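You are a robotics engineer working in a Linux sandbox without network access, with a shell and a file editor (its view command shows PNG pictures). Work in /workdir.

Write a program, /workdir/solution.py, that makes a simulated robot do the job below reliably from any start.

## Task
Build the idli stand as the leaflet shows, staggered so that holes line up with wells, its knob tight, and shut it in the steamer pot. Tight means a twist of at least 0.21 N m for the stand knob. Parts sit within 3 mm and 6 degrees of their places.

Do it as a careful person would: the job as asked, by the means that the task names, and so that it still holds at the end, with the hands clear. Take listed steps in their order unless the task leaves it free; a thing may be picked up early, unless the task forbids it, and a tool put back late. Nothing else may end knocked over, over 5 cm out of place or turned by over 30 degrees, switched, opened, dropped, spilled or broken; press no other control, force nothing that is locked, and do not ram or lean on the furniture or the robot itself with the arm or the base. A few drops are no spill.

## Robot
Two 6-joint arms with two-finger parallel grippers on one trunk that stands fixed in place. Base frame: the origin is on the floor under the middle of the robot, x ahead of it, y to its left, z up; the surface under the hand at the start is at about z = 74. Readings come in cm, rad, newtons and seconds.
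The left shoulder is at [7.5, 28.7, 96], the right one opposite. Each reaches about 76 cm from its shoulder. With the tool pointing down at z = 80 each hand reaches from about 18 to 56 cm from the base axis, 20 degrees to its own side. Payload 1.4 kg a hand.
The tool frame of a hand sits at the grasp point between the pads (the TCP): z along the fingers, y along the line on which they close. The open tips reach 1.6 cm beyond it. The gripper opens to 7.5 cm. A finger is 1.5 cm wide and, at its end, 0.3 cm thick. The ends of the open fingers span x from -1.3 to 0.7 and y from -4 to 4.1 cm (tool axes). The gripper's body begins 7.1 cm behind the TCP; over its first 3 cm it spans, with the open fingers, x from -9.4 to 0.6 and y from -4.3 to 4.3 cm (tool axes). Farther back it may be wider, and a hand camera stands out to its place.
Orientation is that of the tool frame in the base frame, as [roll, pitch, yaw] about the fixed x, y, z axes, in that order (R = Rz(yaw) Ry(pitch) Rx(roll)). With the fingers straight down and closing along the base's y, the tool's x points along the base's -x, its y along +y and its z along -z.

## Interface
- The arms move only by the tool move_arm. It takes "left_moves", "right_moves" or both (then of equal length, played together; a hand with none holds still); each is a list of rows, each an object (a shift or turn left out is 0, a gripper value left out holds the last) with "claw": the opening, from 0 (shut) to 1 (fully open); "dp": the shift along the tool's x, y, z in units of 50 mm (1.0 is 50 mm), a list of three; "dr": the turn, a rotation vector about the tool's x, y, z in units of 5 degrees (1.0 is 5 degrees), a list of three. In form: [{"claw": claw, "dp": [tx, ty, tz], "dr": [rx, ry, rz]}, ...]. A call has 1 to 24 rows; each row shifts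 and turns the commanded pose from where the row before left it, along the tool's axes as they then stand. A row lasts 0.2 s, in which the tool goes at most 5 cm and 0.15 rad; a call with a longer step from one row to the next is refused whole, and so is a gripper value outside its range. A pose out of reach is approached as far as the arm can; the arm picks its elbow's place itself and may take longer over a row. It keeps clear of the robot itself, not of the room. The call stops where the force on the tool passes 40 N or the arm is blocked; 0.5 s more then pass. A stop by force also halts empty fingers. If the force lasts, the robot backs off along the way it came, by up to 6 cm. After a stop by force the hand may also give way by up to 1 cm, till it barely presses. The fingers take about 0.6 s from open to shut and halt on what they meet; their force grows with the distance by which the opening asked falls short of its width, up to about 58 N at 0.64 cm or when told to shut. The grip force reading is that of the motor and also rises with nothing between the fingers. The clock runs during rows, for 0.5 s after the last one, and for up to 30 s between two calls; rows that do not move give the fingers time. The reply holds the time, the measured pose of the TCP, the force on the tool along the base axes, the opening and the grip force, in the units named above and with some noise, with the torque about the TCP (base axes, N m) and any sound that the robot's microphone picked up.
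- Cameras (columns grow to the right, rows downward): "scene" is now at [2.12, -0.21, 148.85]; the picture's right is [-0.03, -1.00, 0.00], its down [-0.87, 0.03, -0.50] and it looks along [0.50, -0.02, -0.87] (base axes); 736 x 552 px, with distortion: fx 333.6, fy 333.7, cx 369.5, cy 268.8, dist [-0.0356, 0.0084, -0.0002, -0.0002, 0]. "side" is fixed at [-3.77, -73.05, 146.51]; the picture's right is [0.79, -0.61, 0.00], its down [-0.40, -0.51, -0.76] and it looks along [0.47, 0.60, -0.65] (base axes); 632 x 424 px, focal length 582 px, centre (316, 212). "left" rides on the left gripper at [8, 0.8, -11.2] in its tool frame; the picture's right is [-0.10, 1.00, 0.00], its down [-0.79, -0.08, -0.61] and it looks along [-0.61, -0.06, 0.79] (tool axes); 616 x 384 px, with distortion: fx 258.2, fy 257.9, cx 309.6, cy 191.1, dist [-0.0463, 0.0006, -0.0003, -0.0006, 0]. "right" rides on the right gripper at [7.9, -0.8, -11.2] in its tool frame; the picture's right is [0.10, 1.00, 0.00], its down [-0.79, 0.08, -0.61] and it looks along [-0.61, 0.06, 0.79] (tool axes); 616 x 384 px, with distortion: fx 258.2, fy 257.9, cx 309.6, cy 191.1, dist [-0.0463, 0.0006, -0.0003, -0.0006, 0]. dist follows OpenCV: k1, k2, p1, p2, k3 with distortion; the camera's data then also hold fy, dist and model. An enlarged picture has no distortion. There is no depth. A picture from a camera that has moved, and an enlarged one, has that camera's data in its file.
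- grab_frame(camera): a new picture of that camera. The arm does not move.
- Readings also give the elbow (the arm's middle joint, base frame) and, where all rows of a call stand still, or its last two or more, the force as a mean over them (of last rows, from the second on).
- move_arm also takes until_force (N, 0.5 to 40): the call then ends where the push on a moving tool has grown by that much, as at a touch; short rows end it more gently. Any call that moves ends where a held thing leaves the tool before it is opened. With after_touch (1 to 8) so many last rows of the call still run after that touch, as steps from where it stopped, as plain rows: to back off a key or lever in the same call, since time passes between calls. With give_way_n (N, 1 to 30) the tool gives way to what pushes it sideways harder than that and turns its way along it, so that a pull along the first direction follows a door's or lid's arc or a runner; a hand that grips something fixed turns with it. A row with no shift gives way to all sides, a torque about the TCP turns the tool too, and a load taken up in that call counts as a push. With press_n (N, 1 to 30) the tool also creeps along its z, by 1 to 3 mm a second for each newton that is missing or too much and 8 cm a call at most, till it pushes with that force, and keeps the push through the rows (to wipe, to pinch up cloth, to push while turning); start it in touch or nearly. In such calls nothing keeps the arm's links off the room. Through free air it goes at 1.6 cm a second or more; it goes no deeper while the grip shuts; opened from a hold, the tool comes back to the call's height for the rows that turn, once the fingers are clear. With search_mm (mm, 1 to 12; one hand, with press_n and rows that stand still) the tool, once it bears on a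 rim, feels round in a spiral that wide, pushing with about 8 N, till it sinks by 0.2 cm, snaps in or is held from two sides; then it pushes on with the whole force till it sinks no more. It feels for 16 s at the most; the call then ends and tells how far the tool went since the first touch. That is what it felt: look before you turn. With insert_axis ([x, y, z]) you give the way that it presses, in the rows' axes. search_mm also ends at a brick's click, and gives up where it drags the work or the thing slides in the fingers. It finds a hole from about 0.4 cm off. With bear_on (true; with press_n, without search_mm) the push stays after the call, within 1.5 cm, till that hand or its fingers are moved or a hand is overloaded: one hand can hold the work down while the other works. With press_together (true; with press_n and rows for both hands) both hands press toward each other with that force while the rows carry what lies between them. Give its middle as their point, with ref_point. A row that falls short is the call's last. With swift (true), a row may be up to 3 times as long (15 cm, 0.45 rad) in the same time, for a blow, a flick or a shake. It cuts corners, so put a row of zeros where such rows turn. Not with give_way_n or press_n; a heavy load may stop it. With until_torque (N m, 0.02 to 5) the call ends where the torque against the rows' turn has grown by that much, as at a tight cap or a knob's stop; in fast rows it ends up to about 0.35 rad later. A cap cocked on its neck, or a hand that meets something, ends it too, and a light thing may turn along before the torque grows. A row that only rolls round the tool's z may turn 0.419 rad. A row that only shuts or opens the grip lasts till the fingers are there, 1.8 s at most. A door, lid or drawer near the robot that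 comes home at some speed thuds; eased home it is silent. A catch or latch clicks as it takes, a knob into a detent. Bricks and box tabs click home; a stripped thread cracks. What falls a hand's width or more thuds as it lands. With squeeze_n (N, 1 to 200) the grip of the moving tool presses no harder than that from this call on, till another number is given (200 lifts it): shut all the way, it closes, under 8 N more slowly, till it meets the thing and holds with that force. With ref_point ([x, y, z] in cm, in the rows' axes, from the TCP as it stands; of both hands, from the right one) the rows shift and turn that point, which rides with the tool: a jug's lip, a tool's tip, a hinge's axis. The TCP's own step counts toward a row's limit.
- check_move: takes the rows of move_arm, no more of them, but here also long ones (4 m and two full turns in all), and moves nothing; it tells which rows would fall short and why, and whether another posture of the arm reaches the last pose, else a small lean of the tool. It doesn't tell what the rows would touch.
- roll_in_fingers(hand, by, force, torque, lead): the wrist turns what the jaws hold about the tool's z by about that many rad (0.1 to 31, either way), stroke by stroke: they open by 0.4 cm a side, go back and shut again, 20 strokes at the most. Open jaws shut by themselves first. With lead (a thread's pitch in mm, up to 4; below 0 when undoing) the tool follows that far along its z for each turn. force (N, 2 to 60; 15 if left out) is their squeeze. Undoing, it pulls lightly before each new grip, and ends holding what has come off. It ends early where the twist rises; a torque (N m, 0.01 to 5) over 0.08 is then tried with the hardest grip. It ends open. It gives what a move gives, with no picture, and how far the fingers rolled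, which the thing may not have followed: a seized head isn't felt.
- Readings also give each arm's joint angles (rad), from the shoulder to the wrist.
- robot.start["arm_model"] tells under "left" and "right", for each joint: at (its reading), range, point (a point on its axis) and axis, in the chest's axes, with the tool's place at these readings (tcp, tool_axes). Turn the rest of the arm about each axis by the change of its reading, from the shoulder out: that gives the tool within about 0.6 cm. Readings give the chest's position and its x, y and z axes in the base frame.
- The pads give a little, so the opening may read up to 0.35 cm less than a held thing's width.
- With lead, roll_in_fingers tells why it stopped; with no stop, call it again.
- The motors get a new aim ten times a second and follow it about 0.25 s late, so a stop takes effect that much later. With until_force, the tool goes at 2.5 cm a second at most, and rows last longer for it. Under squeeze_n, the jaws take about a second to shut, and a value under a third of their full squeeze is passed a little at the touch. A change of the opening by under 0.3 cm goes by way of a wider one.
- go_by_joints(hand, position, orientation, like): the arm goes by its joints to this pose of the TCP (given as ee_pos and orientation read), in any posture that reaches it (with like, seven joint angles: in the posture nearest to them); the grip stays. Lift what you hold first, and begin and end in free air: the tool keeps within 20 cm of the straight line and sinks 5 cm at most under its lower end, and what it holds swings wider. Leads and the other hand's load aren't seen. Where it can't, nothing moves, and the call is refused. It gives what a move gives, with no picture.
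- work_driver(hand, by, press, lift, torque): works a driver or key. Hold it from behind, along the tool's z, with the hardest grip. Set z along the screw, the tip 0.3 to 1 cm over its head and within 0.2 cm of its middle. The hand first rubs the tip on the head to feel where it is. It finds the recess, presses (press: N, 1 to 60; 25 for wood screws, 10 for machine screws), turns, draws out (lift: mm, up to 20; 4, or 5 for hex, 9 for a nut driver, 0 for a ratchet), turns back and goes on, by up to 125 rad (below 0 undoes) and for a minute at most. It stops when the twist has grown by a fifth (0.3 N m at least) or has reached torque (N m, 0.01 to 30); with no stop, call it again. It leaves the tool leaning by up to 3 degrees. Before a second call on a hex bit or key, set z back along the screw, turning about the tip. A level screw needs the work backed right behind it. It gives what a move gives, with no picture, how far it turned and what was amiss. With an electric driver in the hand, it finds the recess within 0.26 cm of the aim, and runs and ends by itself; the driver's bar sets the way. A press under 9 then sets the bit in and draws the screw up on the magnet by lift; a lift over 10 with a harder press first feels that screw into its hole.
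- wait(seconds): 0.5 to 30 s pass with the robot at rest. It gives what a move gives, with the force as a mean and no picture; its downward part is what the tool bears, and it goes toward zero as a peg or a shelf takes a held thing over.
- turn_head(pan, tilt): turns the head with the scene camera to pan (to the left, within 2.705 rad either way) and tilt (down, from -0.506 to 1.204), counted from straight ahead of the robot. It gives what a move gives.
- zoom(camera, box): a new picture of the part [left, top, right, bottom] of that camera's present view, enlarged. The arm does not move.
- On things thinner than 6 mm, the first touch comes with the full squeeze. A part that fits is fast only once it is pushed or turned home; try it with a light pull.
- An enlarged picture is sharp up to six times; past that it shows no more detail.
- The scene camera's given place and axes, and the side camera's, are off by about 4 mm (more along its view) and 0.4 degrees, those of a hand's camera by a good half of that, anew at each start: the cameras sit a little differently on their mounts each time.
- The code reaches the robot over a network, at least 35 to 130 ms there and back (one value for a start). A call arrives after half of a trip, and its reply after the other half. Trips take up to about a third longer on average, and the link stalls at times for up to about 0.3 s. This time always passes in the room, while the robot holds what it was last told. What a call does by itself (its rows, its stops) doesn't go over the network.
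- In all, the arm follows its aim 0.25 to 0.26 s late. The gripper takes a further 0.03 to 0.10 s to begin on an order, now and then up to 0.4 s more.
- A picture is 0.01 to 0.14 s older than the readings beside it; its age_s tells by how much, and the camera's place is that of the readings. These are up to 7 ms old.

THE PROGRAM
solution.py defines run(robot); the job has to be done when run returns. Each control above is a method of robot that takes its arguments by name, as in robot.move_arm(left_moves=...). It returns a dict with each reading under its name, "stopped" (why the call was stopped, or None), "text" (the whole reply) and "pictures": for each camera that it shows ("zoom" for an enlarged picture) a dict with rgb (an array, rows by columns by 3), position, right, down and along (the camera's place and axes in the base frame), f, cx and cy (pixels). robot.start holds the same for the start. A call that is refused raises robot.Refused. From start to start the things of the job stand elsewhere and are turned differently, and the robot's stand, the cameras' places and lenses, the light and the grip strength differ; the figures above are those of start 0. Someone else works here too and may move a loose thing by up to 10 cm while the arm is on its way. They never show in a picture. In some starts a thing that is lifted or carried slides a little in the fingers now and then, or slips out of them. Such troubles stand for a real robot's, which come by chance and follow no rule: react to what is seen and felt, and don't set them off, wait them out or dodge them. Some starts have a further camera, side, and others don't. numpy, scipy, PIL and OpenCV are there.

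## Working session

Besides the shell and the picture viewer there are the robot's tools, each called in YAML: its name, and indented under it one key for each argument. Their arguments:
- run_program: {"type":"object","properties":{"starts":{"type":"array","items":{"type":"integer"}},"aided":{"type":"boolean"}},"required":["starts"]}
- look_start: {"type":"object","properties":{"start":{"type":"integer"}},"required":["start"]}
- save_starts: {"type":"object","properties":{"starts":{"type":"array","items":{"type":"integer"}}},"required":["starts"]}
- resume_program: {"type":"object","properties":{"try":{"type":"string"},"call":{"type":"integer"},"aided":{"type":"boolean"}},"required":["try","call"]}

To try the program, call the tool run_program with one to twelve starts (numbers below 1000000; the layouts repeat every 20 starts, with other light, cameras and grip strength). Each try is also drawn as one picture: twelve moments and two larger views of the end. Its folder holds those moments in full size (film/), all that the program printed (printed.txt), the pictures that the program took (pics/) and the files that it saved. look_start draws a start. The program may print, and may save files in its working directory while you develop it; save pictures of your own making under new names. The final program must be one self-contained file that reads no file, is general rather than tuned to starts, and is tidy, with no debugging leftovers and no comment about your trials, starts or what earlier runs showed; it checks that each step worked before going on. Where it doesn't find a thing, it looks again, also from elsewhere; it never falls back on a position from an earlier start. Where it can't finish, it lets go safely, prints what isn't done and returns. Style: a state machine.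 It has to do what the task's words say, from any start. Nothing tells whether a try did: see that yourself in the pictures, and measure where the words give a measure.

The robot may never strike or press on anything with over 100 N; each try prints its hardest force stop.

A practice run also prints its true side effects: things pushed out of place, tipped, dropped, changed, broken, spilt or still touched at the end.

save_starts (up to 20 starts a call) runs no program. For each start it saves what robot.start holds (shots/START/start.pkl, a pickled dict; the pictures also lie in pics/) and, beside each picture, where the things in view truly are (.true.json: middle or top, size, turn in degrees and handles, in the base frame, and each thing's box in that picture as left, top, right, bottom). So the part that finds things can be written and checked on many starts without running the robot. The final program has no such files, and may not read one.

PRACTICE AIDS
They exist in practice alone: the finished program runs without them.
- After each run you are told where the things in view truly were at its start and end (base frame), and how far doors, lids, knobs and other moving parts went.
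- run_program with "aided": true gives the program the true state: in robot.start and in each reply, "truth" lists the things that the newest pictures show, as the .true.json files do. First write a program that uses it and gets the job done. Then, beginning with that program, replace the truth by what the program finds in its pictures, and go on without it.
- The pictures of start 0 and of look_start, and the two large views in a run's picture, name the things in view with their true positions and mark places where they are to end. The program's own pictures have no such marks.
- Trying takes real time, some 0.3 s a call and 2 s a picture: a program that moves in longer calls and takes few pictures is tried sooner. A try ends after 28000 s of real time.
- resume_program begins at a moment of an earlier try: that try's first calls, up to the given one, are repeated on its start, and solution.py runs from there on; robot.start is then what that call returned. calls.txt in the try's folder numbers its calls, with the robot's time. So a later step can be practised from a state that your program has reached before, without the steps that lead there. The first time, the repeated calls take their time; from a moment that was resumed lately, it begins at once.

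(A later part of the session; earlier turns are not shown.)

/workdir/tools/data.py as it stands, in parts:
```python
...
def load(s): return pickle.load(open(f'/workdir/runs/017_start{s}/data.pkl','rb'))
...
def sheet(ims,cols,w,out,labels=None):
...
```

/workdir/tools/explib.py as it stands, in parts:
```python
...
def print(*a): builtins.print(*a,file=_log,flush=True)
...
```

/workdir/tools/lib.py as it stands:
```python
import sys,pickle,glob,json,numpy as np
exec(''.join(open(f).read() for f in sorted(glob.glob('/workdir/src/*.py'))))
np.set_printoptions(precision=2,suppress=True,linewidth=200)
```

View /workdir/start0/pics/000_scene.png

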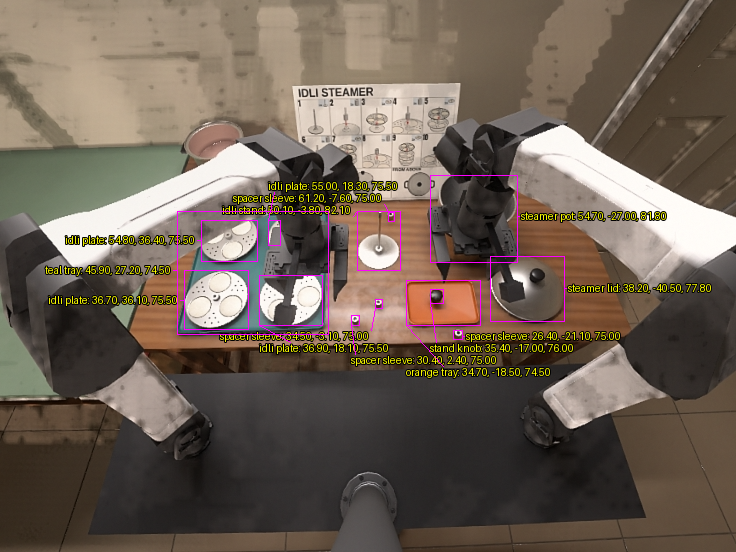

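```bash
cd /workdir; cat > v/q1.py <<'E'
exec(open('/workdir/tools/data.py').read())
D=load(20)
for d in D:
    print(d['tag'],d.get('kind'),d.get('side'),d.get('f'),cv2.imdecode(d['png'],1).shape if 'png' in d else None)
for t in D[0]['truth']: print(t)
K=pickle.load(open('runs/012_start9/keep.pkl','rb')); print([k[0] for k in K])
K=pickle.load(open('runs/016_start9/keep.pkl','rb')); print([k[0] for k in K])
E
python3 v/q1.py; cat v/t9.py; cat v/t8.py; ls runs/016_start9 runs/016_start9/pics | head -40
```

```text
scene None None 296.2 (552, 736, 3)
tile None None 905.4 (550, 736, 3)
tile None None 911.1 (550, 736, 3)
tile None None 886.3 (550, 736, 3)
plate None None 1741.6 (550, 736, 3)
plate None None 1756.1 (550, 736, 3)
plate None None 1745.8 (550, 736, 3)
plate None None 1757.1 (550, 736, 3)
stand None None 1765.3 (550, 736, 3)
pot None None 1674.9 (550, 736, 3)
lid None None 1742.8 (550, 736, 3)
knob None None 1760.3 (550, 736, 3)
level None None None None
cal None left 635.7 (385, 616, 3)
cal None left 511.8 (385, 616, 3)
cal None left 540.8 (385, 616, 3)
cal None left 529.5 (385, 616, 3)
cal None left 566.5 (385, 616, 3)
cal None left 581.4 (385, 616, 3)
cal None left 635.7 (385, 616, 3)
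arm None left None None
hover plate None 380.4 (385, 616, 3)
near plate None 293.6 (385, 616, 3)
hover stand None 940.0 (385, 616, 3)
near stand None 929.9 (385, 616, 3)
cal None right 748.5 (385, 616, 3)
cal None right 610.5 (385, 616, 3)
cal None right 754.8 (385, 616, 3)
cal None right 666.1 (385, 616, 3)
cal None right 544.3 (385, 616, 3)
cal None right 729.7 (385, 616, 3)
cal None right 637.3 (385, 616, 3)
arm None right None None
hover spacer None 1177.5 (385, 616, 3)
near spacer None 954.1 (385, 616, 3)
hover spacer None 1105.0 (385, 616, 3)
near spacer None 936.9 (385, 616, 3)
hover knob None 921.5 (385, 616, 3)
near knob None 925.8 (385, 616, 3)
hover lid None 339.3 (385, 616, 3)
near lid None 262.8 (385, 616, 3)
hover stand None 945.8 (385, 616, 3)
near stand None 918.4 (385, 616, 3)
{'name': 'idli stand', 'centre': [50.1, -3.8, 82.1], 'size': [11.2, 11.2, 16.3], 'yaw': 79.0, 'tilt': 0, 'foot_top_z': [74.0, 90.3]}
{'name': 'spacer sleeve', 'centre': [34.5, -3.1, 75.0], 'size': [1.6, 1.6, 2.0], 'yaw': -71.0, 'tilt': 0, 'foot_top_z': [74.0, 76.0]}
{'name': 'idli plate', 'centre': [36.7, 36.1, 75.5], 'size': [15.3, 15.3, 2.3], 'yaw': -89.0, 'tilt': 0, 'foot_top_z': [74.4, 76.7]}
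{'name': 'spacer sleeve', 'centre': [26.4, -21.1, 75.0], 'size': [1.6, 1.6, 2.0], 'yaw': -155.0, 'tilt': 0, 'foot_top_z': [74.0, 76.0]}
{'name': 'idli plate', 'centre': [36.9, 18.1, 75.5], 'size': [15.3, 15.3, 2.3], 'yaw': -64.0, 'tilt': 0, 'foot_top_z': [74.4, 76.7]}
{'name': 'spacer sleeve', 'centre': [61.2, -7.6, 75.0], 'size': [1.6, 1.6, 2.0], 'yaw': -143.0, 'tilt': 0, 'foot_top_z': [74.0, 76.0]}
{'name': 'idli plate', 'centre': [54.8, 36.4, 75.5], 'size': [15.3, 15.3, 2.3], 'yaw': -129.0, 'tilt': 0, 'foot_top_z': [74.4, 76.7]}
{'name': 'spacer sleeve', 'centre': [30.4, 2.4, 75.0], 'size': [1.6, 1.6, 2.0], 'yaw': -115.0, 'tilt': 0, 'foot_top_z': [74.0, 76.0]}
{'name': 'idli plate', 'centre': [55.0, 18.3, 75.5], 'size': [15.3, 15.3, 2.3], 'yaw': -79.0, 'tilt': 0, 'foot_top_z': [74.4, 76.7]}
{'name': 'steamer pot', 'centre': [54.7, -27.0, 81.8], 'size': [23.9, 18.2, 15.5], 'yaw': -45.0, 'tilt': 0, 'foot_top_z': [74.0, 89.5]}
{'name': 'steamer lid', 'centre': [38.2, -40.5, 77.8], 'size': [18.2, 18.2, 7.7], 'yaw': -90.0, 'tilt': 0, 'foot_top_z': [74.0, 81.7]}
{'name': 'stand knob', 'centre': [35.4, -17.0, 76.0], 'size': [3.0, 3.0, 3.3], 'yaw': -104.0, 'tilt': 0, 'foot_top_z': [74.4, 77.7]}
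{'name': 'teal tray', 'centre': [45.9, 27.2, 74.5], 'size': [35.0, 35.0, 1.1], 'yaw': -89.0, 'tilt': 0, 'foot_top_z': [74.0, 75.1]}
['left', 'right', 'spacer76 at', 'spacer76 held', 'spacer76 over', 'spacer76 on', 'plate78 at', 'plate78 held', 'plate78 over', 'plate78 on', 'spacer79 at', 'spacer79 held', 'spacer79 over', 'spacer79 on', 'plate81 at', 'plate81 held', 'plate81 over', 'plate81 on', 'spacer82 at', 'spacer82 held', 'spacer82 over', 'spacer82 on', 'plate84 at', 'plate84 held', 'plate84 over', 'plate84 on', 'spacer86 at', 'spacer86 held', 'spacer86 over', 'spacer86 on', 'plate88 at', 'plate88 held', 'plate88 over', 'plate88 on', 'knob89 at', 'knob89 held', 'knob89 over', 'knob on']
['at', 'up2', 'over', 'over hand', 'in', 'in hand', 'in pot', 'lid at', 'lid over', 'lid over', 'end']
exec(open('/workdir/tools/data.py').read())
def und(v):
    K=np.array([[v.focal[0],0,v.centre[0]],[0,v.focal[1],v.centre[1]],[0,0,1]]); v.rgb=cv2.undistort(v.rgb,K,v.dist); v.dist=v.dist*0; return v
ims=[]
for s in STARTS:
    D=load(s); by=best_level(s); C=Chart([und(view_of(D[0],by))]); T=D[0]['truth']
    g=cv2.resize(C.rgb,None,fx=.5,fy=.5,interpolation=cv2.INTER_AREA)+1
    L=np.log(cv2.GaussianBlur(g,(0,0),0.8)+15); L=np.dstack([L.mean(2),2*(L[...,0]-L[...,2])])
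    rough=np.linalg.norm(cv2.morphologyEx(L,cv2.MORPH_GRADIENT,np.ones((3,3))),axis=2)
    ok=cv2.erode((rough<0.17).astype(np.uint8),np.ones((3,3)))
    n,lab,st,_=cv2.connectedComponentsWithStats(ok,connectivity=4)
    keep=set()
    for t in T:
        if t['name'] in('idli stand','steamer lid'):
            c=((ring(t['size'][1]/2+2.5,0,36)[:,:2]+t['centre'][:2]-C.CORNER)/0.2).astype(int); l=lab[c[:,0],c[:,1]]; keep.add(np.bincount(l[l>0]).argmax())
    im=g.copy(); m=np.isin(lab,list(keep)); im[~m]=im[~m]*0.3+[0,0,120]; im[ok==0]=0; ims.append(im[:330,30:680][::-1,::-1])
sheet(ims,3,650,'v/t.png',STARTS)
exec(open('/workdir/tools/data.py').read())
H=pickle.load(open('v/hand.pkl','rb'))
P0=dict(knob=[1.31,2.95,1.45,1.8,0.87,1.47,0.83],spacer=[0.79,2.0,0.39,0.79,0.79],stand=[0.18,0.29,0.27,16.1],lid=[1.251,7.2,1.6,1.401,6.4])
def mk(k,p):
    if k=='knob': return Outline(0.06,[(p[0],p[1],0.16,90,180),(p[2],p[3],0,0,80),(p[4],0,0,0,80)],[(p[5],1.95,2.85),(p[6],0.1,1.0)])
    if k=='spacer': return Outline(0.04,[(p[0],p[1],0,0,180),(p[2],p[1],0,0,180),(p[3],0,0,0,80)],[(p[4],0.1,1.9)])
    if k=='stand': return Outline(0.025,[(p[0],16.3,0,0,180),(p[2],p[3],0,0,80)],[(p[1],13,16)])
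    if k=='lid': return Outline(0.04,[(p[0],p[1],0.35,90,180),(p[3],p[4],0.2,0,90)],[(p[2],6.5,7.1)])
np.set_printoptions(precision=3)
ims=[];lab=[]
for k in P0:
  p0=np.array(P0[k],float); items=[(d,view_of(d),d['tag']) for d in H if d['kind']==k and not(k=='stand' and d['tag']=='hover')]
  if k in('knob','lid'):
    for s in STARTS: items+=[(dict(d,s=s),view_of(d,best_level(s)),'scene') for d in load(s) if d['tag']==k and not(k=='lid' and s in(23,32))]
  for it in range(3):
    OBS=[];grp=-1
    for d,v,tag in items:
        if k=='lid' and d['s'] in(23,32): continue
        o=mk(k,p0); p,sh=o.fit(v,Pose(d['at']),np.array([1,1,1,1e-3,1e-3,1e-3])*(0.1 if tag=='scene' else .4),1.0)
        if tag!='near' or k=='stand': grp+=1
        if sh<0.3: continue
        pts,px,n=o.in_picture(v,p); g=max(o.grain*v.scale(p.p),1.2); off,f=nearest_edges(v,cv2.GaussianBlur(v.rgb,(0,0),max(.25*g,.7)),px,n,1.5*g)
        OBS.append(dict(v=v,p=p,at=np.array(d['at']),tag=tag,grp=grp,t=px+off[:,None]*n,n=n,f=f,eye=p.local(v.pose.p),N=len(px),g=g,sh=sh,s=d['s']))
    NP=len(p0)
    def res(x):
        o=mk(k,p0); E=x[NP:].reshape(-1,3); R=[]
        for i,(ob,e) in enumerate(zip(OBS,E)):
            if 'a' not in ob: ob['a']=o.seen_from(ob['eye'])[0]; ob['da']=np.array([(mk(k,p0+1e-7*u).seen_from(ob['eye'])[0]-ob['a'])/1e-7 for u in np.eye(NP)])
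            a=ob['a']+np.tensordot(x[:NP]-p0,ob['da'],1)
            R.append((((ob['v'].project(a+ob['at']+e)-ob['t'])*ob['n']).sum(1))[ob['f']]/(0.6*ob['g'])); R.append(e/(0.04 if ob['tag']=='scene' else 0.2))
            if i and OBS[i-1]['grp']==ob['grp']: R.append((e-E[i-1])/0.08)
        return np.r_[np.concatenate(R),(x[:NP]-P0[k])/0.2]
    x=np.r_[p0,np.concatenate([ob['p'].p-ob['at'] for ob in OBS])]
    for _ in range(2):
        f=res(x); J=np.array([(res(x+1e-5*e)-f)/1e-5 for e in np.eye(len(x))]).T; w=1/(1+(f/2)**2); x=x-np.linalg.solve((J.T*w)@J,(J.T*w)@f)
    p0=x[:NP]
  E=x[NP:].reshape(-1,3); print(k,p0,'share',np.round([ob['sh'] for ob in OBS],2)); print('  mean',E.mean(0),'pair diffs',np.std([E[i]-E[i-1] for i in range(1,len(OBS)) if OBS[i]['grp']==OBS[i-1]['grp']] or [0],0))
  if k!='spacer':
    for ob in OBS[:4]+OBS[-2:]: ims.append(crop(ob['v'],mk(k,p0),[ob['p']],2 if k=='lid' else 1.2)); lab.append(k+ob['tag'])
sheet(ims,6,330,'v/t.png',lab)
runs/016_start9:
calls.txt
film
film.png
joints.pkl
keep.pkl
log.txt
pics
printed.txt
solution.py

runs/016_start9/pics:
618_scene.json
618_scene.png
629_zoom.json
629_zoom.png
635_scene.json
635_scene.png
636_right.json
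636_right.png
642_scene.json
642_scene.png
648_scene.json
648_scene.png
649_zoom.json
649_zoom.png
650_right.json
650_right.png
652_scene.json
652_scene.png
654_scene.json
654_scene.png
656_scene.json
656_scene.png
657_zoom.json
657_zoom.png
658_right.json
658_right.png
664_scene.json
664_scene.png
```

```bash
cd /workdir; cat > v/q2.py <<'E'
exec(open('/workdir/tools/data.py').read())
K=pickle.load(open('runs/012_start9/keep.pkl','rb'))
sel=['spacer76 at','spacer76 held','spacer76 over','plate78 at','plate78 held','plate78 over','spacer82 over','plate84 over','knob89 at','knob89 held','knob89 over','knob on']
ims=[k[1]['rgb'] for k in K if k[0] in sel]; lab=[k[0] for k in K if k[0] in sel]
sheet(ims,3,560,'v/t.png',lab)
ims=[k[1]['rgb'] for k in K if k[0].endswith(' on') and k[0]!='knob on']; lab=[k[0] for k in K if k[0].endswith(' on') and k[0]!='knob on']
K=pickle.load(open('runs/016_start9/keep.pkl','rb'))
for k in K:
    if k[0] in('over','in','in pot','lid over','end','at','over hand'): ims.append(k[1]['rgb']); lab.append(k[0])
sheet(ims,4,450,'v/t2.png',lab)
E
python3 v/q2.py
```

```text
(no output)
```

View /workdir/v/t.png

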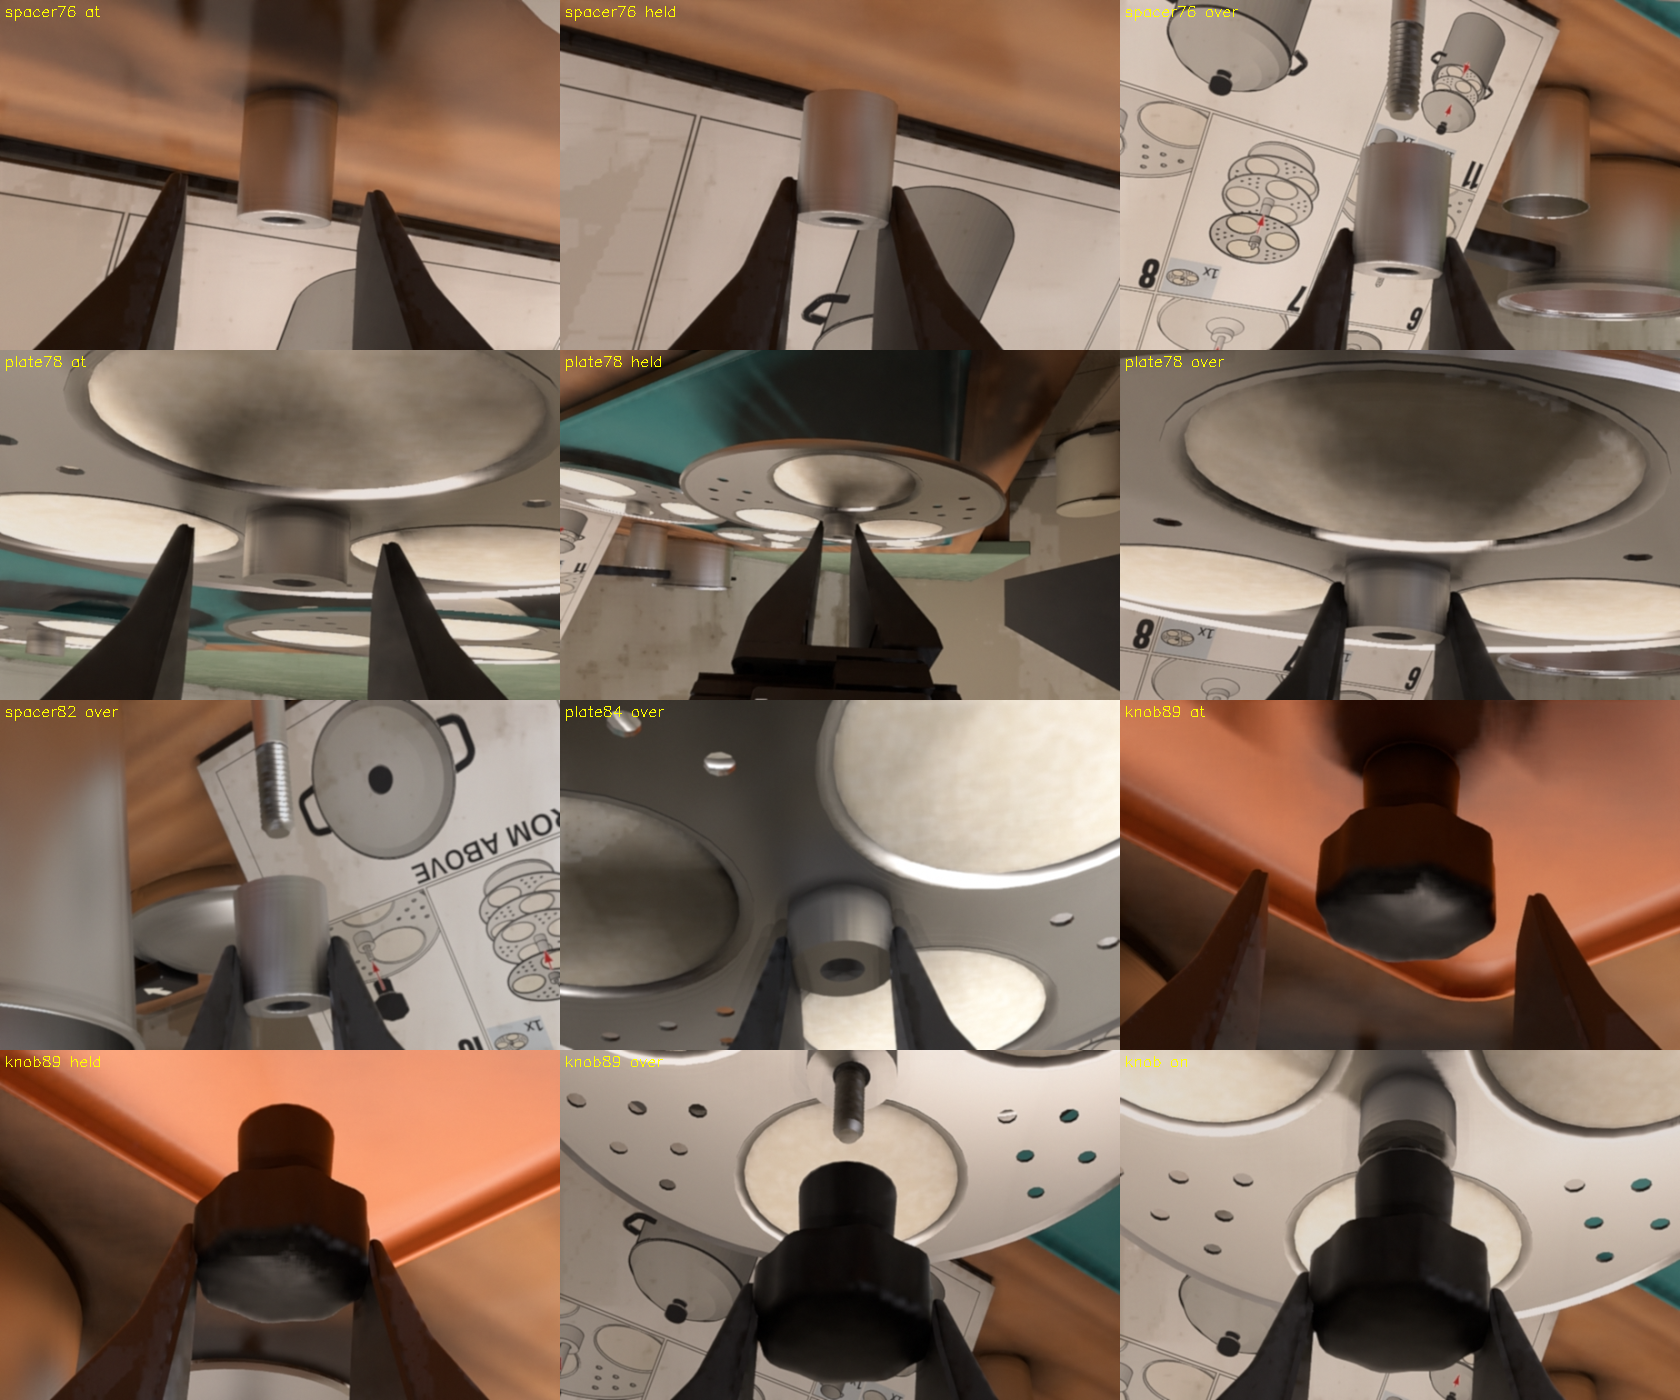

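View /workdir/v/t2.png

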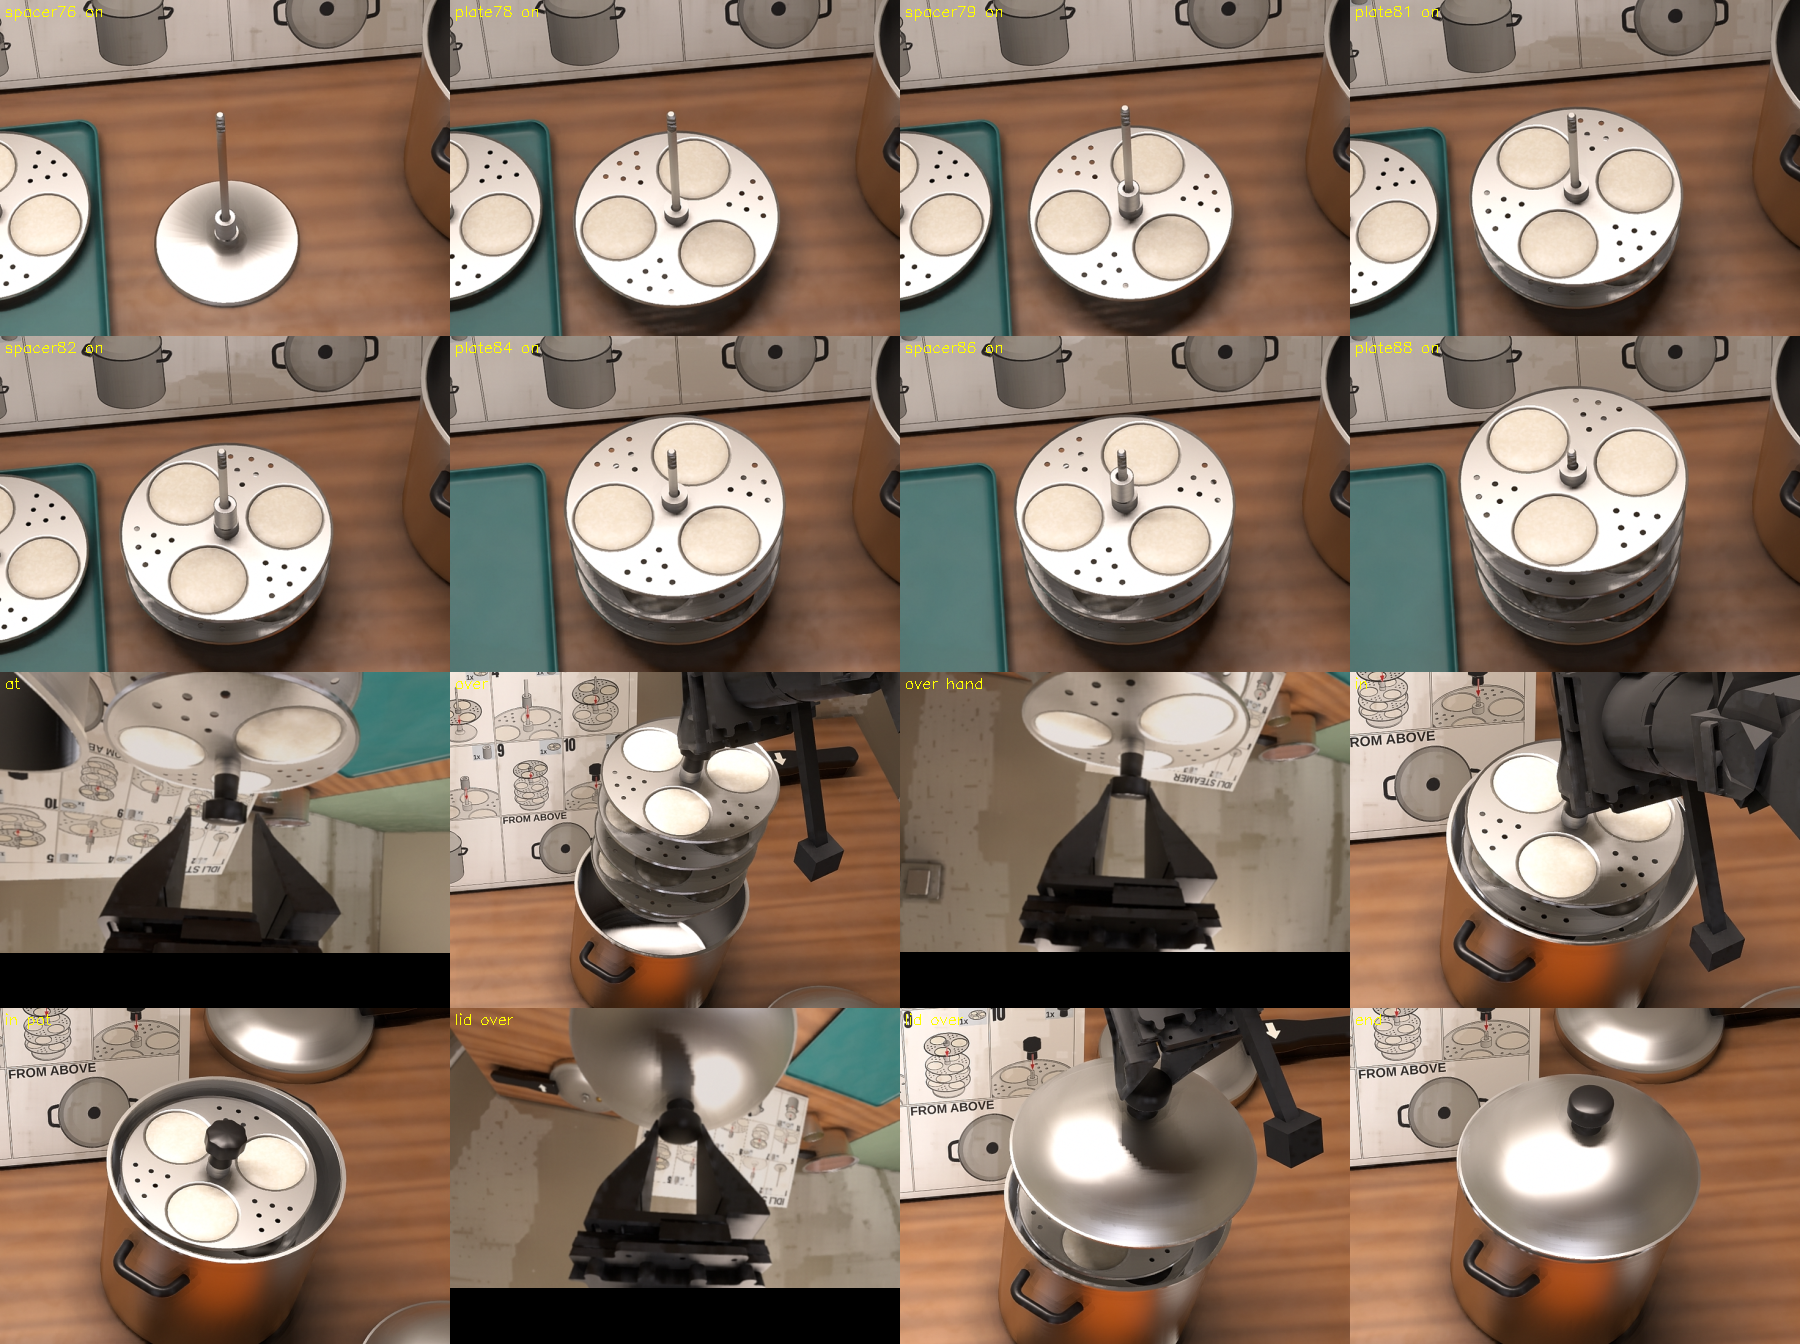

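```bash
cd /workdir; grep -l levels.pkl v/*.py; for f in v/t1.py v/t2.py v/t3.py v/t5.py; do echo "## $f"; cat $f | cut -c1-260; done | head -120; cat runs/016_start9/log.txt | cut -c1-200 | head -70
```

```text
v/t2.py
## v/t1.py
exec(open('/workdir/tools/data.py').read())
O=dict(pot=Outline(0.1,[(8.93,15.33,0.17,0,180),(8.93,15.33,-0.17,0,180)]),
 lid=Outline(0.1,[(8.95,0.75,0.14,0,130),(8.95,0.75,-0.14,0,110),(1.3,7.1,0.35,70,180)]),
 stand=Outline(0.08,[(5.42,0.33,0,0,180),(0.8,1.6,0,0,130)],[(0.3,2,16)]),
 knob=Outline(0.06,[(1.3,2.95,0.16,90,180),(1.44,1.8,0,0,80),(0.85,0,0,0,80)],[(1.46,1.9,2.9),(0.85,0.1,1.0)]),
 spacer=Outline(0.04,[(0.8,2,0,0,180),(0.4,2,0,0,180),(0.8,0,0,0,80)],[(0.8,0.1,1.9)]))
rod=Outline(0.035,[(0.18,16.3,0,0,180)],[(0.3,13,16)])
ims=[];lab=[]
for s in (20,28):
    D=load(s); by=level_of(D)
    for d in D:
        k=d['tag'] if d['tag'] in O else d.get('kind')
        if k not in O: continue
        v=view_of(d,by if d['tag'] in O else None); o=rod if k=='stand' and 'kind' in d else O[k]
        p0=Pose(d['at']); p,sh=o.fit(v,p0,np.array([1,1,1,1e-3,1e-3,1e-3]),1.2); print(s,d['tag'],k,p.p-p0.p,round(sh,2))
        ims.append(crop(v,o,[p])); lab.append('%d %s %s %.2f'%(s,d['tag'],k,sh))
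sheet(ims[:24],6,330,'v/t.png',lab)
## v/t2.py
exec(open('/workdir/tools/data.py').read())
HP=np.array([4.0,5.2,8,6.4,14,6.4])
def holes(h): return np.array([r*heading((a+k)*DEG) for k in (0,120,240) for r,a in [(h[0],0),(h[1],-h[2]),(h[1],h[2]),(h[3],-h[4]),(h[5],0),(h[3],h[4])]])
# parameter vector
P0=dict(pot=[8.93,15.33,0.17],lid=[8.95,0.9,0.14,1.3,7.1],stand=[5.42,0.33,0.8,1.6,0.3],plate=[7.58,0.0,0.08,0.88,1.2],spacer=[0.79,2.0,0.4])
def mk(k,p):
    if k=='pot': return Outline(0.1,[(p[0],p[1],p[2],0,180),(p[0],p[1],-p[2],0,180)])
    if k=='lid': return Outline(0.1,[(p[0],p[1],p[2],0,130),(p[0],p[1],-p[2],0,110),(p[3],p[4],0.35,80,180)])
    if k=='stand': return Outline(0.08,[(p[0],p[1],0,0,180),(p[2],p[3],0,0,130)],[(p[4],2,16)])
    if k=='plate': return Outline(0.08,[(p[0],p[1],p[2],0,180),(p[0],p[1],-p[2],0,180),(p[3],p[4],0,0,180)])
    if k=='spacer': return Outline(0.04,[(p[0],p[1],0,0,180),(p[2],p[1],0,0,180)])
NM={'steamer pot':'pot','steamer lid':'lid','idli stand':'stand','idli plate':'plate','spacer sleeve':'spacer'}
def fixed(o,eye,counts=None):
    return o.seen_from(eye)[0]
OBS=[];LV={}
for it in range(2):
  OBS=[]
  for si,s in enumerate(STARTS):
    D=load(s); by=LV.get(s,level_of(D)); LV[s]=by
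    for d in D:
        if d['tag'] not in ('plate','pot','lid','stand','knob'): continue
        v=view_of(d,by)
        for t in d['truth']:
            k=NM.get(t['name'])
            if not k or t['tilt']>0: continue
            c=np.array([*t['centre'][:2],75.5 if k=='plate' else t['foot_top_z'][0]])
            if k!='spacer' and (k!=d['tag'] or flat(c-d['at'])>1): continue
            if not v.inside(v.project(c),40): continue
            o=mk(k,P0[k]); g=Pose(c,rot_z((t['yaw']+30)*DEG)); p,sh=o.fit(v,g,np.array([.3,.3,.3,1e-4,1e-4,1e-4]),0.6)
            if sh<0.6: print('low',s,k,sh); continue
            pts,px,n=o.in_picture(v,p); off,f=nearest_edges(v,cv2.GaussianBlur(v.rgb,(0,0),0.7),px,n,max(0.06*v.scale(c),1.2))
            ob=dict(s=si,k=k,v=v,g=g,eye=p.local(v.pose.p),t=(px+off[:,None]*n),n=n,f=f,N=len(px))
            if k=='plate':
                q,u=fit_spots(v,g,holes(HP),np.array([1,1,1,.05,.05,.05]),30); sp=v.dark_spots(v.scale(c)); ob['h']=sp[cKDTree(sp).query(v.project(q.apply(holes(HP))))[1]]; ob['u']=u
            OBS.append(ob)
  keys=list(P0); cuts=np.cumsum([0]+[len(P0[k]) for k in keys]); NP=cuts[-1]
  def unpack(x): return {k:x[cuts[i]:cuts[i+1]] for i,k in enumerate(keys)},x[NP:NP+6],x[NP+6:NP+6+48].reshape(8,6),x[NP+54:].reshape(-1,3)
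  def pts_fixed(k,p,eye):
    o=mk(k,p); o0=mk(k,P0[k]); a=o.seen_from(eye)[0]; return a
  def res(x):
    P,H,C,E=unpack(x); R=[]; piv=np.array([2,0,149.])
    for ob,e in zip(OBS,E):
        g=ob['g'].nudged(np.r_[e[:2],0,0,0,e[2]]); c=C[ob['s']]; W=Pose(piv+c[:3],from_rotvec(c[3:]))@Pose(-piv)@g
        o=mk(ob['k'],P[ob['k']]); a=o.seen_from(ob['eye'])[0]
        if len(a)!=ob['N']: a=mk(ob['k'],P0[ob['k']]).seen_from(ob['eye'])[0]
        R.append((((ob['v'].project(W.apply(a))-ob['t'])*ob['n']).sum(1))[ob['f']]/1.0)
        if 'h' in ob: R.append((ob['v'].project(W.apply(holes(H)))-ob['h'])[ob['u']].ravel()/0.25)
    return np.r_[np.concatenate(R),(E/[0.03,0.03,0.3*DEG]).ravel(),(x[:NP]-x0[:NP])/0.3]
  x0=np.r_[np.concatenate([P0[k] for k in keys]),HP,np.zeros(48+3*len(OBS))]
  # sparsity
  import scipy.sparse as sp
  rows=[ob['f'].sum()+(2*ob['u'].sum() if 'h' in ob else 0) for ob in OBS]; S=sp.lil_matrix((sum(rows)+3*len(OBS)+NP,len(x0))); r=0
  for i,(ob,n) in enumerate(zip(OBS,rows)):
    j=keys.index(ob['k']); S[r:r+n,cuts[j]:cuts[j+1]]=1; S[r:r+n,NP:NP+6]=1; S[r:r+n,NP+6+6*ob['s']:NP+12+6*ob['s']]=1; S[r:r+n,NP+54+3*i:NP+57+3*i]=1; r+=n
  for i in range(3*len(OBS)): S[r+i,NP+54+i]=1
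  for i in range(NP): S[r+3*len(OBS)+i,i]=1
  from scipy.optimize._numdiff import approx_derivative,group_columns
  x=x0.copy(); S=S.tocsc(); grp=group_columns(S)
  for _ in range(4):
    J=approx_derivative(res,x,method='2-point',abs_step=1e-5,sparsity=(S,grp)).toarray(); f=res(x); w=1/(1+(f/1.5)**2); x=x-np.linalg.solve((J.T*w)@J+1e-3*np.eye(len(x)),(J.T*w)@f)
  sd=np.sqrt(np.diag(np.linalg.inv((J.T*w)@J+1e-3*np.eye(len(x)))))
  P,H,C,E=unpack(x); np.set_printoptions(precision=3); print(P,H,'\nsd',sd[:NP+6]); print(np.c_[C[:,:3],C[:,3:]/DEG]); print('E rms',E.std(0),'res',np.median(abs(res(x))))
  for k in keys: print(k,np.mean([e for ob,e in zip(OBS,E) if ob['k']==k],0))
  P0={k:list(v) for k,v in P.items()}; HP=H; piv=np.array([2,0,149.])
  for s,c in zip(STARTS,C): LV[s]=(Pose(piv+c[:3],from_rotvec(c[3:]))@Pose(-piv)).inverse()@LV[s]
pickle.dump({s:(p.p,p.R) for s,p in LV.items()},open('v/levels.pkl','wb'))
## v/t3.py
exec(open('/workdir/tools/data.py').read())
import time
O=dict(pot=Outline(0.1,[(8.895,15.44,0.174,0,180),(8.895,15.44,-0.174,0,180)]),
 lid=Outline(0.1,[(8.99,0.885,0.123,0,130),(8.99,0.885,-0.123,0,110),(1.22,7.22,0.35,80,180)]),
 stand=Outline(0.08,[(5.41,0.33,0,0,180),(0.82,1.66,0,0,130)],[(0.29,2,16)]))
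for s in STARTS:
    D=load(s); by=best_level(s); out=[]; PL=[]
    for d in D:
        if d['tag']=='plate':
            t=[t for t in d['truth'] if t['centre']==d['at']][0]; v=view_of(d,by); p,u=fit_spots(v,Pose([*d['at'][:2],75.5],rot_z((t['yaw']+30)*DEG)),HOLES,np.array([1,1,1,.05,.05,.05]),50)
            out.append('%d:%.2f(%.2f,%.2f)'%(u.sum(),p.p[2]-75.5,*(p.R[:2,2]/DEG))); PL.append(p)
        if d['tag'] in O:
            p,sh=O[d['tag']].fit(view_of(d,by),Pose(d['at']),np.array([1,1,1,.05,.05,1e-3]),1.5); out.append('%s %.2f(%.1f,%.1f)'%(d['tag'],p.p[2]-74,*(p.R[:2,2]/DEG)))
    print(s,*out)
    marks=np.vstack([p.apply(HOLES) for p in PL]); o=[]; t0=time.time()
    for d in D:
        if d['tag']=='cal':
            v=view_of(d); v.pose=Pose(*d['raw']); pivot=Pose(v.pose.p)
            w,u=fit_spots(v,pivot,pivot.local(marks),np.array([2,2,2,.1,.1,.1]),0.22*v.focal[0],np.arange(-10,11,2.5)*DEG); o.append('%d>%d'%(d['n'],u.sum()))
    print('   ',*o,'%.1fs'%(time.time()-t0))
## v/t5.py
exec(open('/workdir/tools/data.py').read())
H=pickle.load(open('v/hand.pkl','rb'))
O=dict(knob=Outline(0.06,[(1.3,2.95,0.16,90,180),(1.44,1.8,0,0,80),(0.85,0,0,0,80)],[(1.46,1.9,2.9),(0.85,0.1,1.0)]),
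 spacer=Outline(0.04,[(0.8,2,0,0,180),(0.4,2,0,0,180),(0.8,0,0,0,80)],[(0.8,0.1,1.9)]),stand=Outline(0.035,[(0.18,16.3,0,0,180)],[(0.3,13,16)]))
for k in ('plate','spacer','knob','stand'):
  for d in H:
    if d['kind']!=k: continue
    v=view_of(d); p0=Pose(d['at']); az=bearing(d['tip'][1][:,1])-np.pi/2
    if k=='plate': p0=Pose([*d['at'][:2],75.5],rot_z(d['yaw']+30*DEG)); p,u=fit_spots(v,p0,HOLES,np.array([1,1,1,.02,.02,.05]),60); sh=u.sum()
    else: p,sh=O[k].fit(v,p0,np.array([1,1,1,1e-3,1e-3,1e-3])*(0.3 if k=='stand' else 1),1.0)
    e=p.p-p0.p; ray=p.p+(16 if k=='stand' else 1)*UP-v.pose.p; ray/=np.linalg.norm(ray); lat=heading(az+np.pi/2); up=np.cross(ray,lat)
    print(d['s'],d['side'][0],d['tag'][0],k,np.round(d['at'][:2]),'tilt %2.0f'%(d['tilt']/DEG),'rad,lat,z',rot_z(-az)@e,'ray,up',np.array([e@ray,e@up]),round(sh,2),end='\n' if d['tag']=='near' else '  |  ')
11 tight right [46.57 -4.79 90.17] miss [-0.04  0.18  0.43 -0.02 -0.01 -1.35] F [-0.9 -0.7 18.7] T [-0.17 -0.04  0.2 ] w 2.82 None
12 tight right [46.54 -4.73 90.18] miss [-0.04  0.15  0.42  0.18 -0.02 -1.54] F [-1.7 -1.8 18.9] T [-0.11 -0.07  0.24] w 2.82 None
13 tight right [46.55 -4.57 90.19] miss [-0.08  0.03  0.41  0.35  0.13 -2.09] F [ 1.3 -0.1 19.9] T [-0.09  0.16  0.22] w 2.82 None
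14 tight right [46.59 -4.49 90.16] miss [-0.13 -0.01  0.44  0.25  0.43 -2.51] F [-2.9 -2.3 16.2] T [-0.11 -0.09  0.36] w 2.82 None
15 tight right [46.9  -4.3  90.18] miss [-0.46 -0.16  0.42  0.17  0.99 -2.8 ] F [ 2.6  1.4 19.9] T [-0.22  0.14  0.43] w 2.82 None
[([47.3, -4.1, 90.4], -95.0, 0)] [([47.3, -4.0, 87.6], -37.0, 0), ([47.3, -4.0, 77.7], 23.0, 0), ([47.3, -4.0, 81.0], -37.0, 0), ([47.3, -4.0, 84.3], 24.0, 0)]
32 shut right [47.34 -4.06 90.67] miss [ 0.02 -0.01  0.13 -0.02  0.04 -0.12] F [1.1 0.8 1.7] T [-0.08 -0.01  0.  ] w 2.79 None
33 bear 4 right [47.39 -4.07 90.79] miss [-0.03  0.01  0.01 -0.07  0.14 -0.06] F [-0.3 -0.2 -6.7] T [ 0.03 -0.16 -0.02] w 2.79 None
34 bear 8 right [47.21 -4.23 90.93] miss [ 0.15  0.17 -0.13  0.11 -0.22  0.05] F [ 1.   0.7 -9.7] T [ 0.12 -0.13 -0.04] w 2.79 None
35 bear 11 right [47.19 -4.09 91.39] miss [ 0.17  0.03 -0.59 -0.01 -0.15 -0.15] F [-4.7 -2.9 -8.7] T [ 0.06 -0.09  0.03] w 2.79 None
36 up2 right [46.85 -4.36 93.45] miss [ 0.51  0.3  -0.65  0.23 -0.46 -0.06] F [-0.3 -0.2 -9.1] T [ 0.02 -0.07  0.  ] w 2.79 None
[([46.7, -4.4, 92.9], -95.0, 1)] [([46.7, -4.4, 90.1], -37.0, 1)]
margin 0.8073696916068729
39 top right [ 45.79  -4.67 109.27] miss [ 1.57  0.61 -1.17 -0.09  0.17 -0.23] F [ -8.1  -3.9 -14. ] T [ 0.06 -0.08  0.01] w 2.79 None
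43 top right [ 47.49  -3.99 108.26] miss [-0.13 -0.07 -0.16 -0.16  0.23  0.12] F [ 1.6  0.2 -4.3] T [-0.01  0.03  0.  ] w 2.79 None
[([47.0, -4.0, 107.8], -95.0, 0)] [([47.0, -4.0, 99.6], -53.0, 0)]
margin 0.8375336505443942
49 over right [ 48.22 -21.24 108.01] miss [ 0.05  0.05  0.09  0.1  -0.04 -0.25] F [-0.5  0.9 -6.2] T [ 0.03  0.01 -0.09] w 2.79 None
[([47.8, -21.1, 107.6], -115.0, 0)] [([47.8, -21.0, 99.4], -73.0, 0)] [([47.8, -21.0, 104.8], -57.0, 0), ([47.8, -20.9, 95.0], 3.0, 0), ([47.8, -21.0, 98.3], -57.0, 0), ([47.8, -21.0, 101.6], 4.0, 0)]
53 down right [ 48.47 -21.22 103.02] miss [-0.21  0.03  0.08  0.22 -0.43 -0.16] F [ 3.6  1.1 -2.8] T [-0.06  0.17 -0.03] w 2.79 None
[([48.1, -21.1, 102.7], -115.0, 1)]
55 down right [ 48.64 -21.17  98.3 ] miss [-0.37 -0.02 -0.2   0.1  -0.04 -0.25] F [-0.5 -0.7 -3.2] T [-0.04  0.12  0.01] w 2.79 None
[([48.4, -21.0, 98.0], -115.0, 0)]
57 down right [ 48.84 -21.16  94.3 ] miss [-0.57 -0.02 -0.2   0.1   0.01 -0.25] F [-0.1  0.2 -4.5] T [ 0.01  0.16 -0.02] w 2.79 None
[([48.6, -21.0, 94.0], -115.0, 0)]
65 down right [ 48.12 -21.18  92.44] miss [ 0.14 -0.01 -0.34  0.09  0.13  0.09] F [ 0.9  0.4 -4.1] T [-0.03  0.14  0.01] w 2.79 None
[([48.0, -21.2, 92.1], -116.0, 0)]
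67 down right [ 48.2  -21.23  91.31] miss [ 0.06  0.04 -0.21  0.02  0.06  0.06] F [ 0.4 -0.4 -4.6] T [-0.03  0.15  0.01] w 2.79 None
[([48.1, -21.2, 91.0], -116.0, 0)]
69 down right [ 48.51 -21.13  91.17] miss [-0.24 -0.06 -0.67 -0.07  0.91  0.06] F [-0.4 -0.1 -3.5] T [-0.01  0.1   0.  ] w 2.79 None
[([48.4, -21.1, 90.9], -116.0, 1)]
71 down right [ 48.76 -21.07  91.14] miss [-0.49 -0.11 -1.24 -0.19  1.7   0.13] F [-0.3  0.1 -1.8] T [-0.02  0.11  0.  ] w 2.79 None
[([48.7, -21.1, 90.8], -116.0, 0)]
75 set right [ 48.88 -21.11  90.9 ] miss [-0.61 -0.07 -0.5  -0.13  2.11  0.09] F [-8.5 -1.7  5.3] T [-0.11  0.1  -0.03] w 2.79 None
IN POT [([48.8, -21.0, 90.8], -116.0, 0)] [([48.9, -20.9, 88.0], -57.0, 0), ([48.9, -20.9, 78.1], 3.0, 0), ([48.9, -20.9, 81.4], -57.0, 0), ([48.9, -20.9, 84.7], 3.0, 0)] [([48.2, -21.2, 81.8], -45.0,
94 lid up right [ 32.46 -40.25  82.73] miss [ 0.5  -0.15  0.27  0.09 -0.72  0.15] F [ 3.1 -1.8 -4.1] T [-0.06 -0.06  0.02] w 3.05 None
[([47.7, -21.1, 98.8], -57.0, 0)]
103 lid down right [ 48.13 -21.26  97.72] miss [-0.19  0.   -0.22 -0.07 -0.11 -0.07] F [ 5.3  1.1 -0.1] T [-0.01  0.02  0.  ] w 3.04 None
[([48.0, -21.1, 95.8], -57.0, 0)]
105 lid down right [ 48.09 -21.34  96.59] miss [-0.15  0.09 -0.09  0.   -0.21  0.07] F [4.4 0.7 0. ] T [-0.03  0.08 -0.04] w 3.04 None
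[([47.9, -21.2, 94.7], -57.0, 0)]
107 lid down right [ 48.08 -21.31  95.94] miss [-0.14  0.06 -0.14  0.   -0.21  0.07] F [ 2.7  1.7 -1. ] T [ 0.02  0.02 -0.05] w 3.04 None
[([47.9, -21.2, 94.0], -57.0, 0)]
109 lid down right [ 48.04 -21.31  95.22] miss [-0.1   0.06 -0.12 -0.07 -0.1   0.04] F [ 4.5 -0.1  0. ] T [-0.05  0.09 -0.03] w 3.04 None
[([47.9, -21.2, 93.3], -57.0, 0)]
111 lid down right [ 48.18 -21.25  95.07] miss [-0.24 -0.   -0.57 -0.14  0.46 -0.01] F [4.6 0.3 1.8] T [-0.02  0.15  0.01] w 3.04 None
[([48.0, -21.2, 93.2], -57.0, 1)]
113 lid down right [ 48.34 -21.18  94.87] miss [-0.4  -0.07 -0.97 -0.38  1.07  0.03] F [1.3 0.  1.1] T [ 0.04  0.08 -0.03] w 3.04 None
[([48.1, -21.1, 93.0], -56.0, 3)]
END [([48.0, -21.2, 93.0], -56.0, 3)] [[88.6, 97.4]]
```

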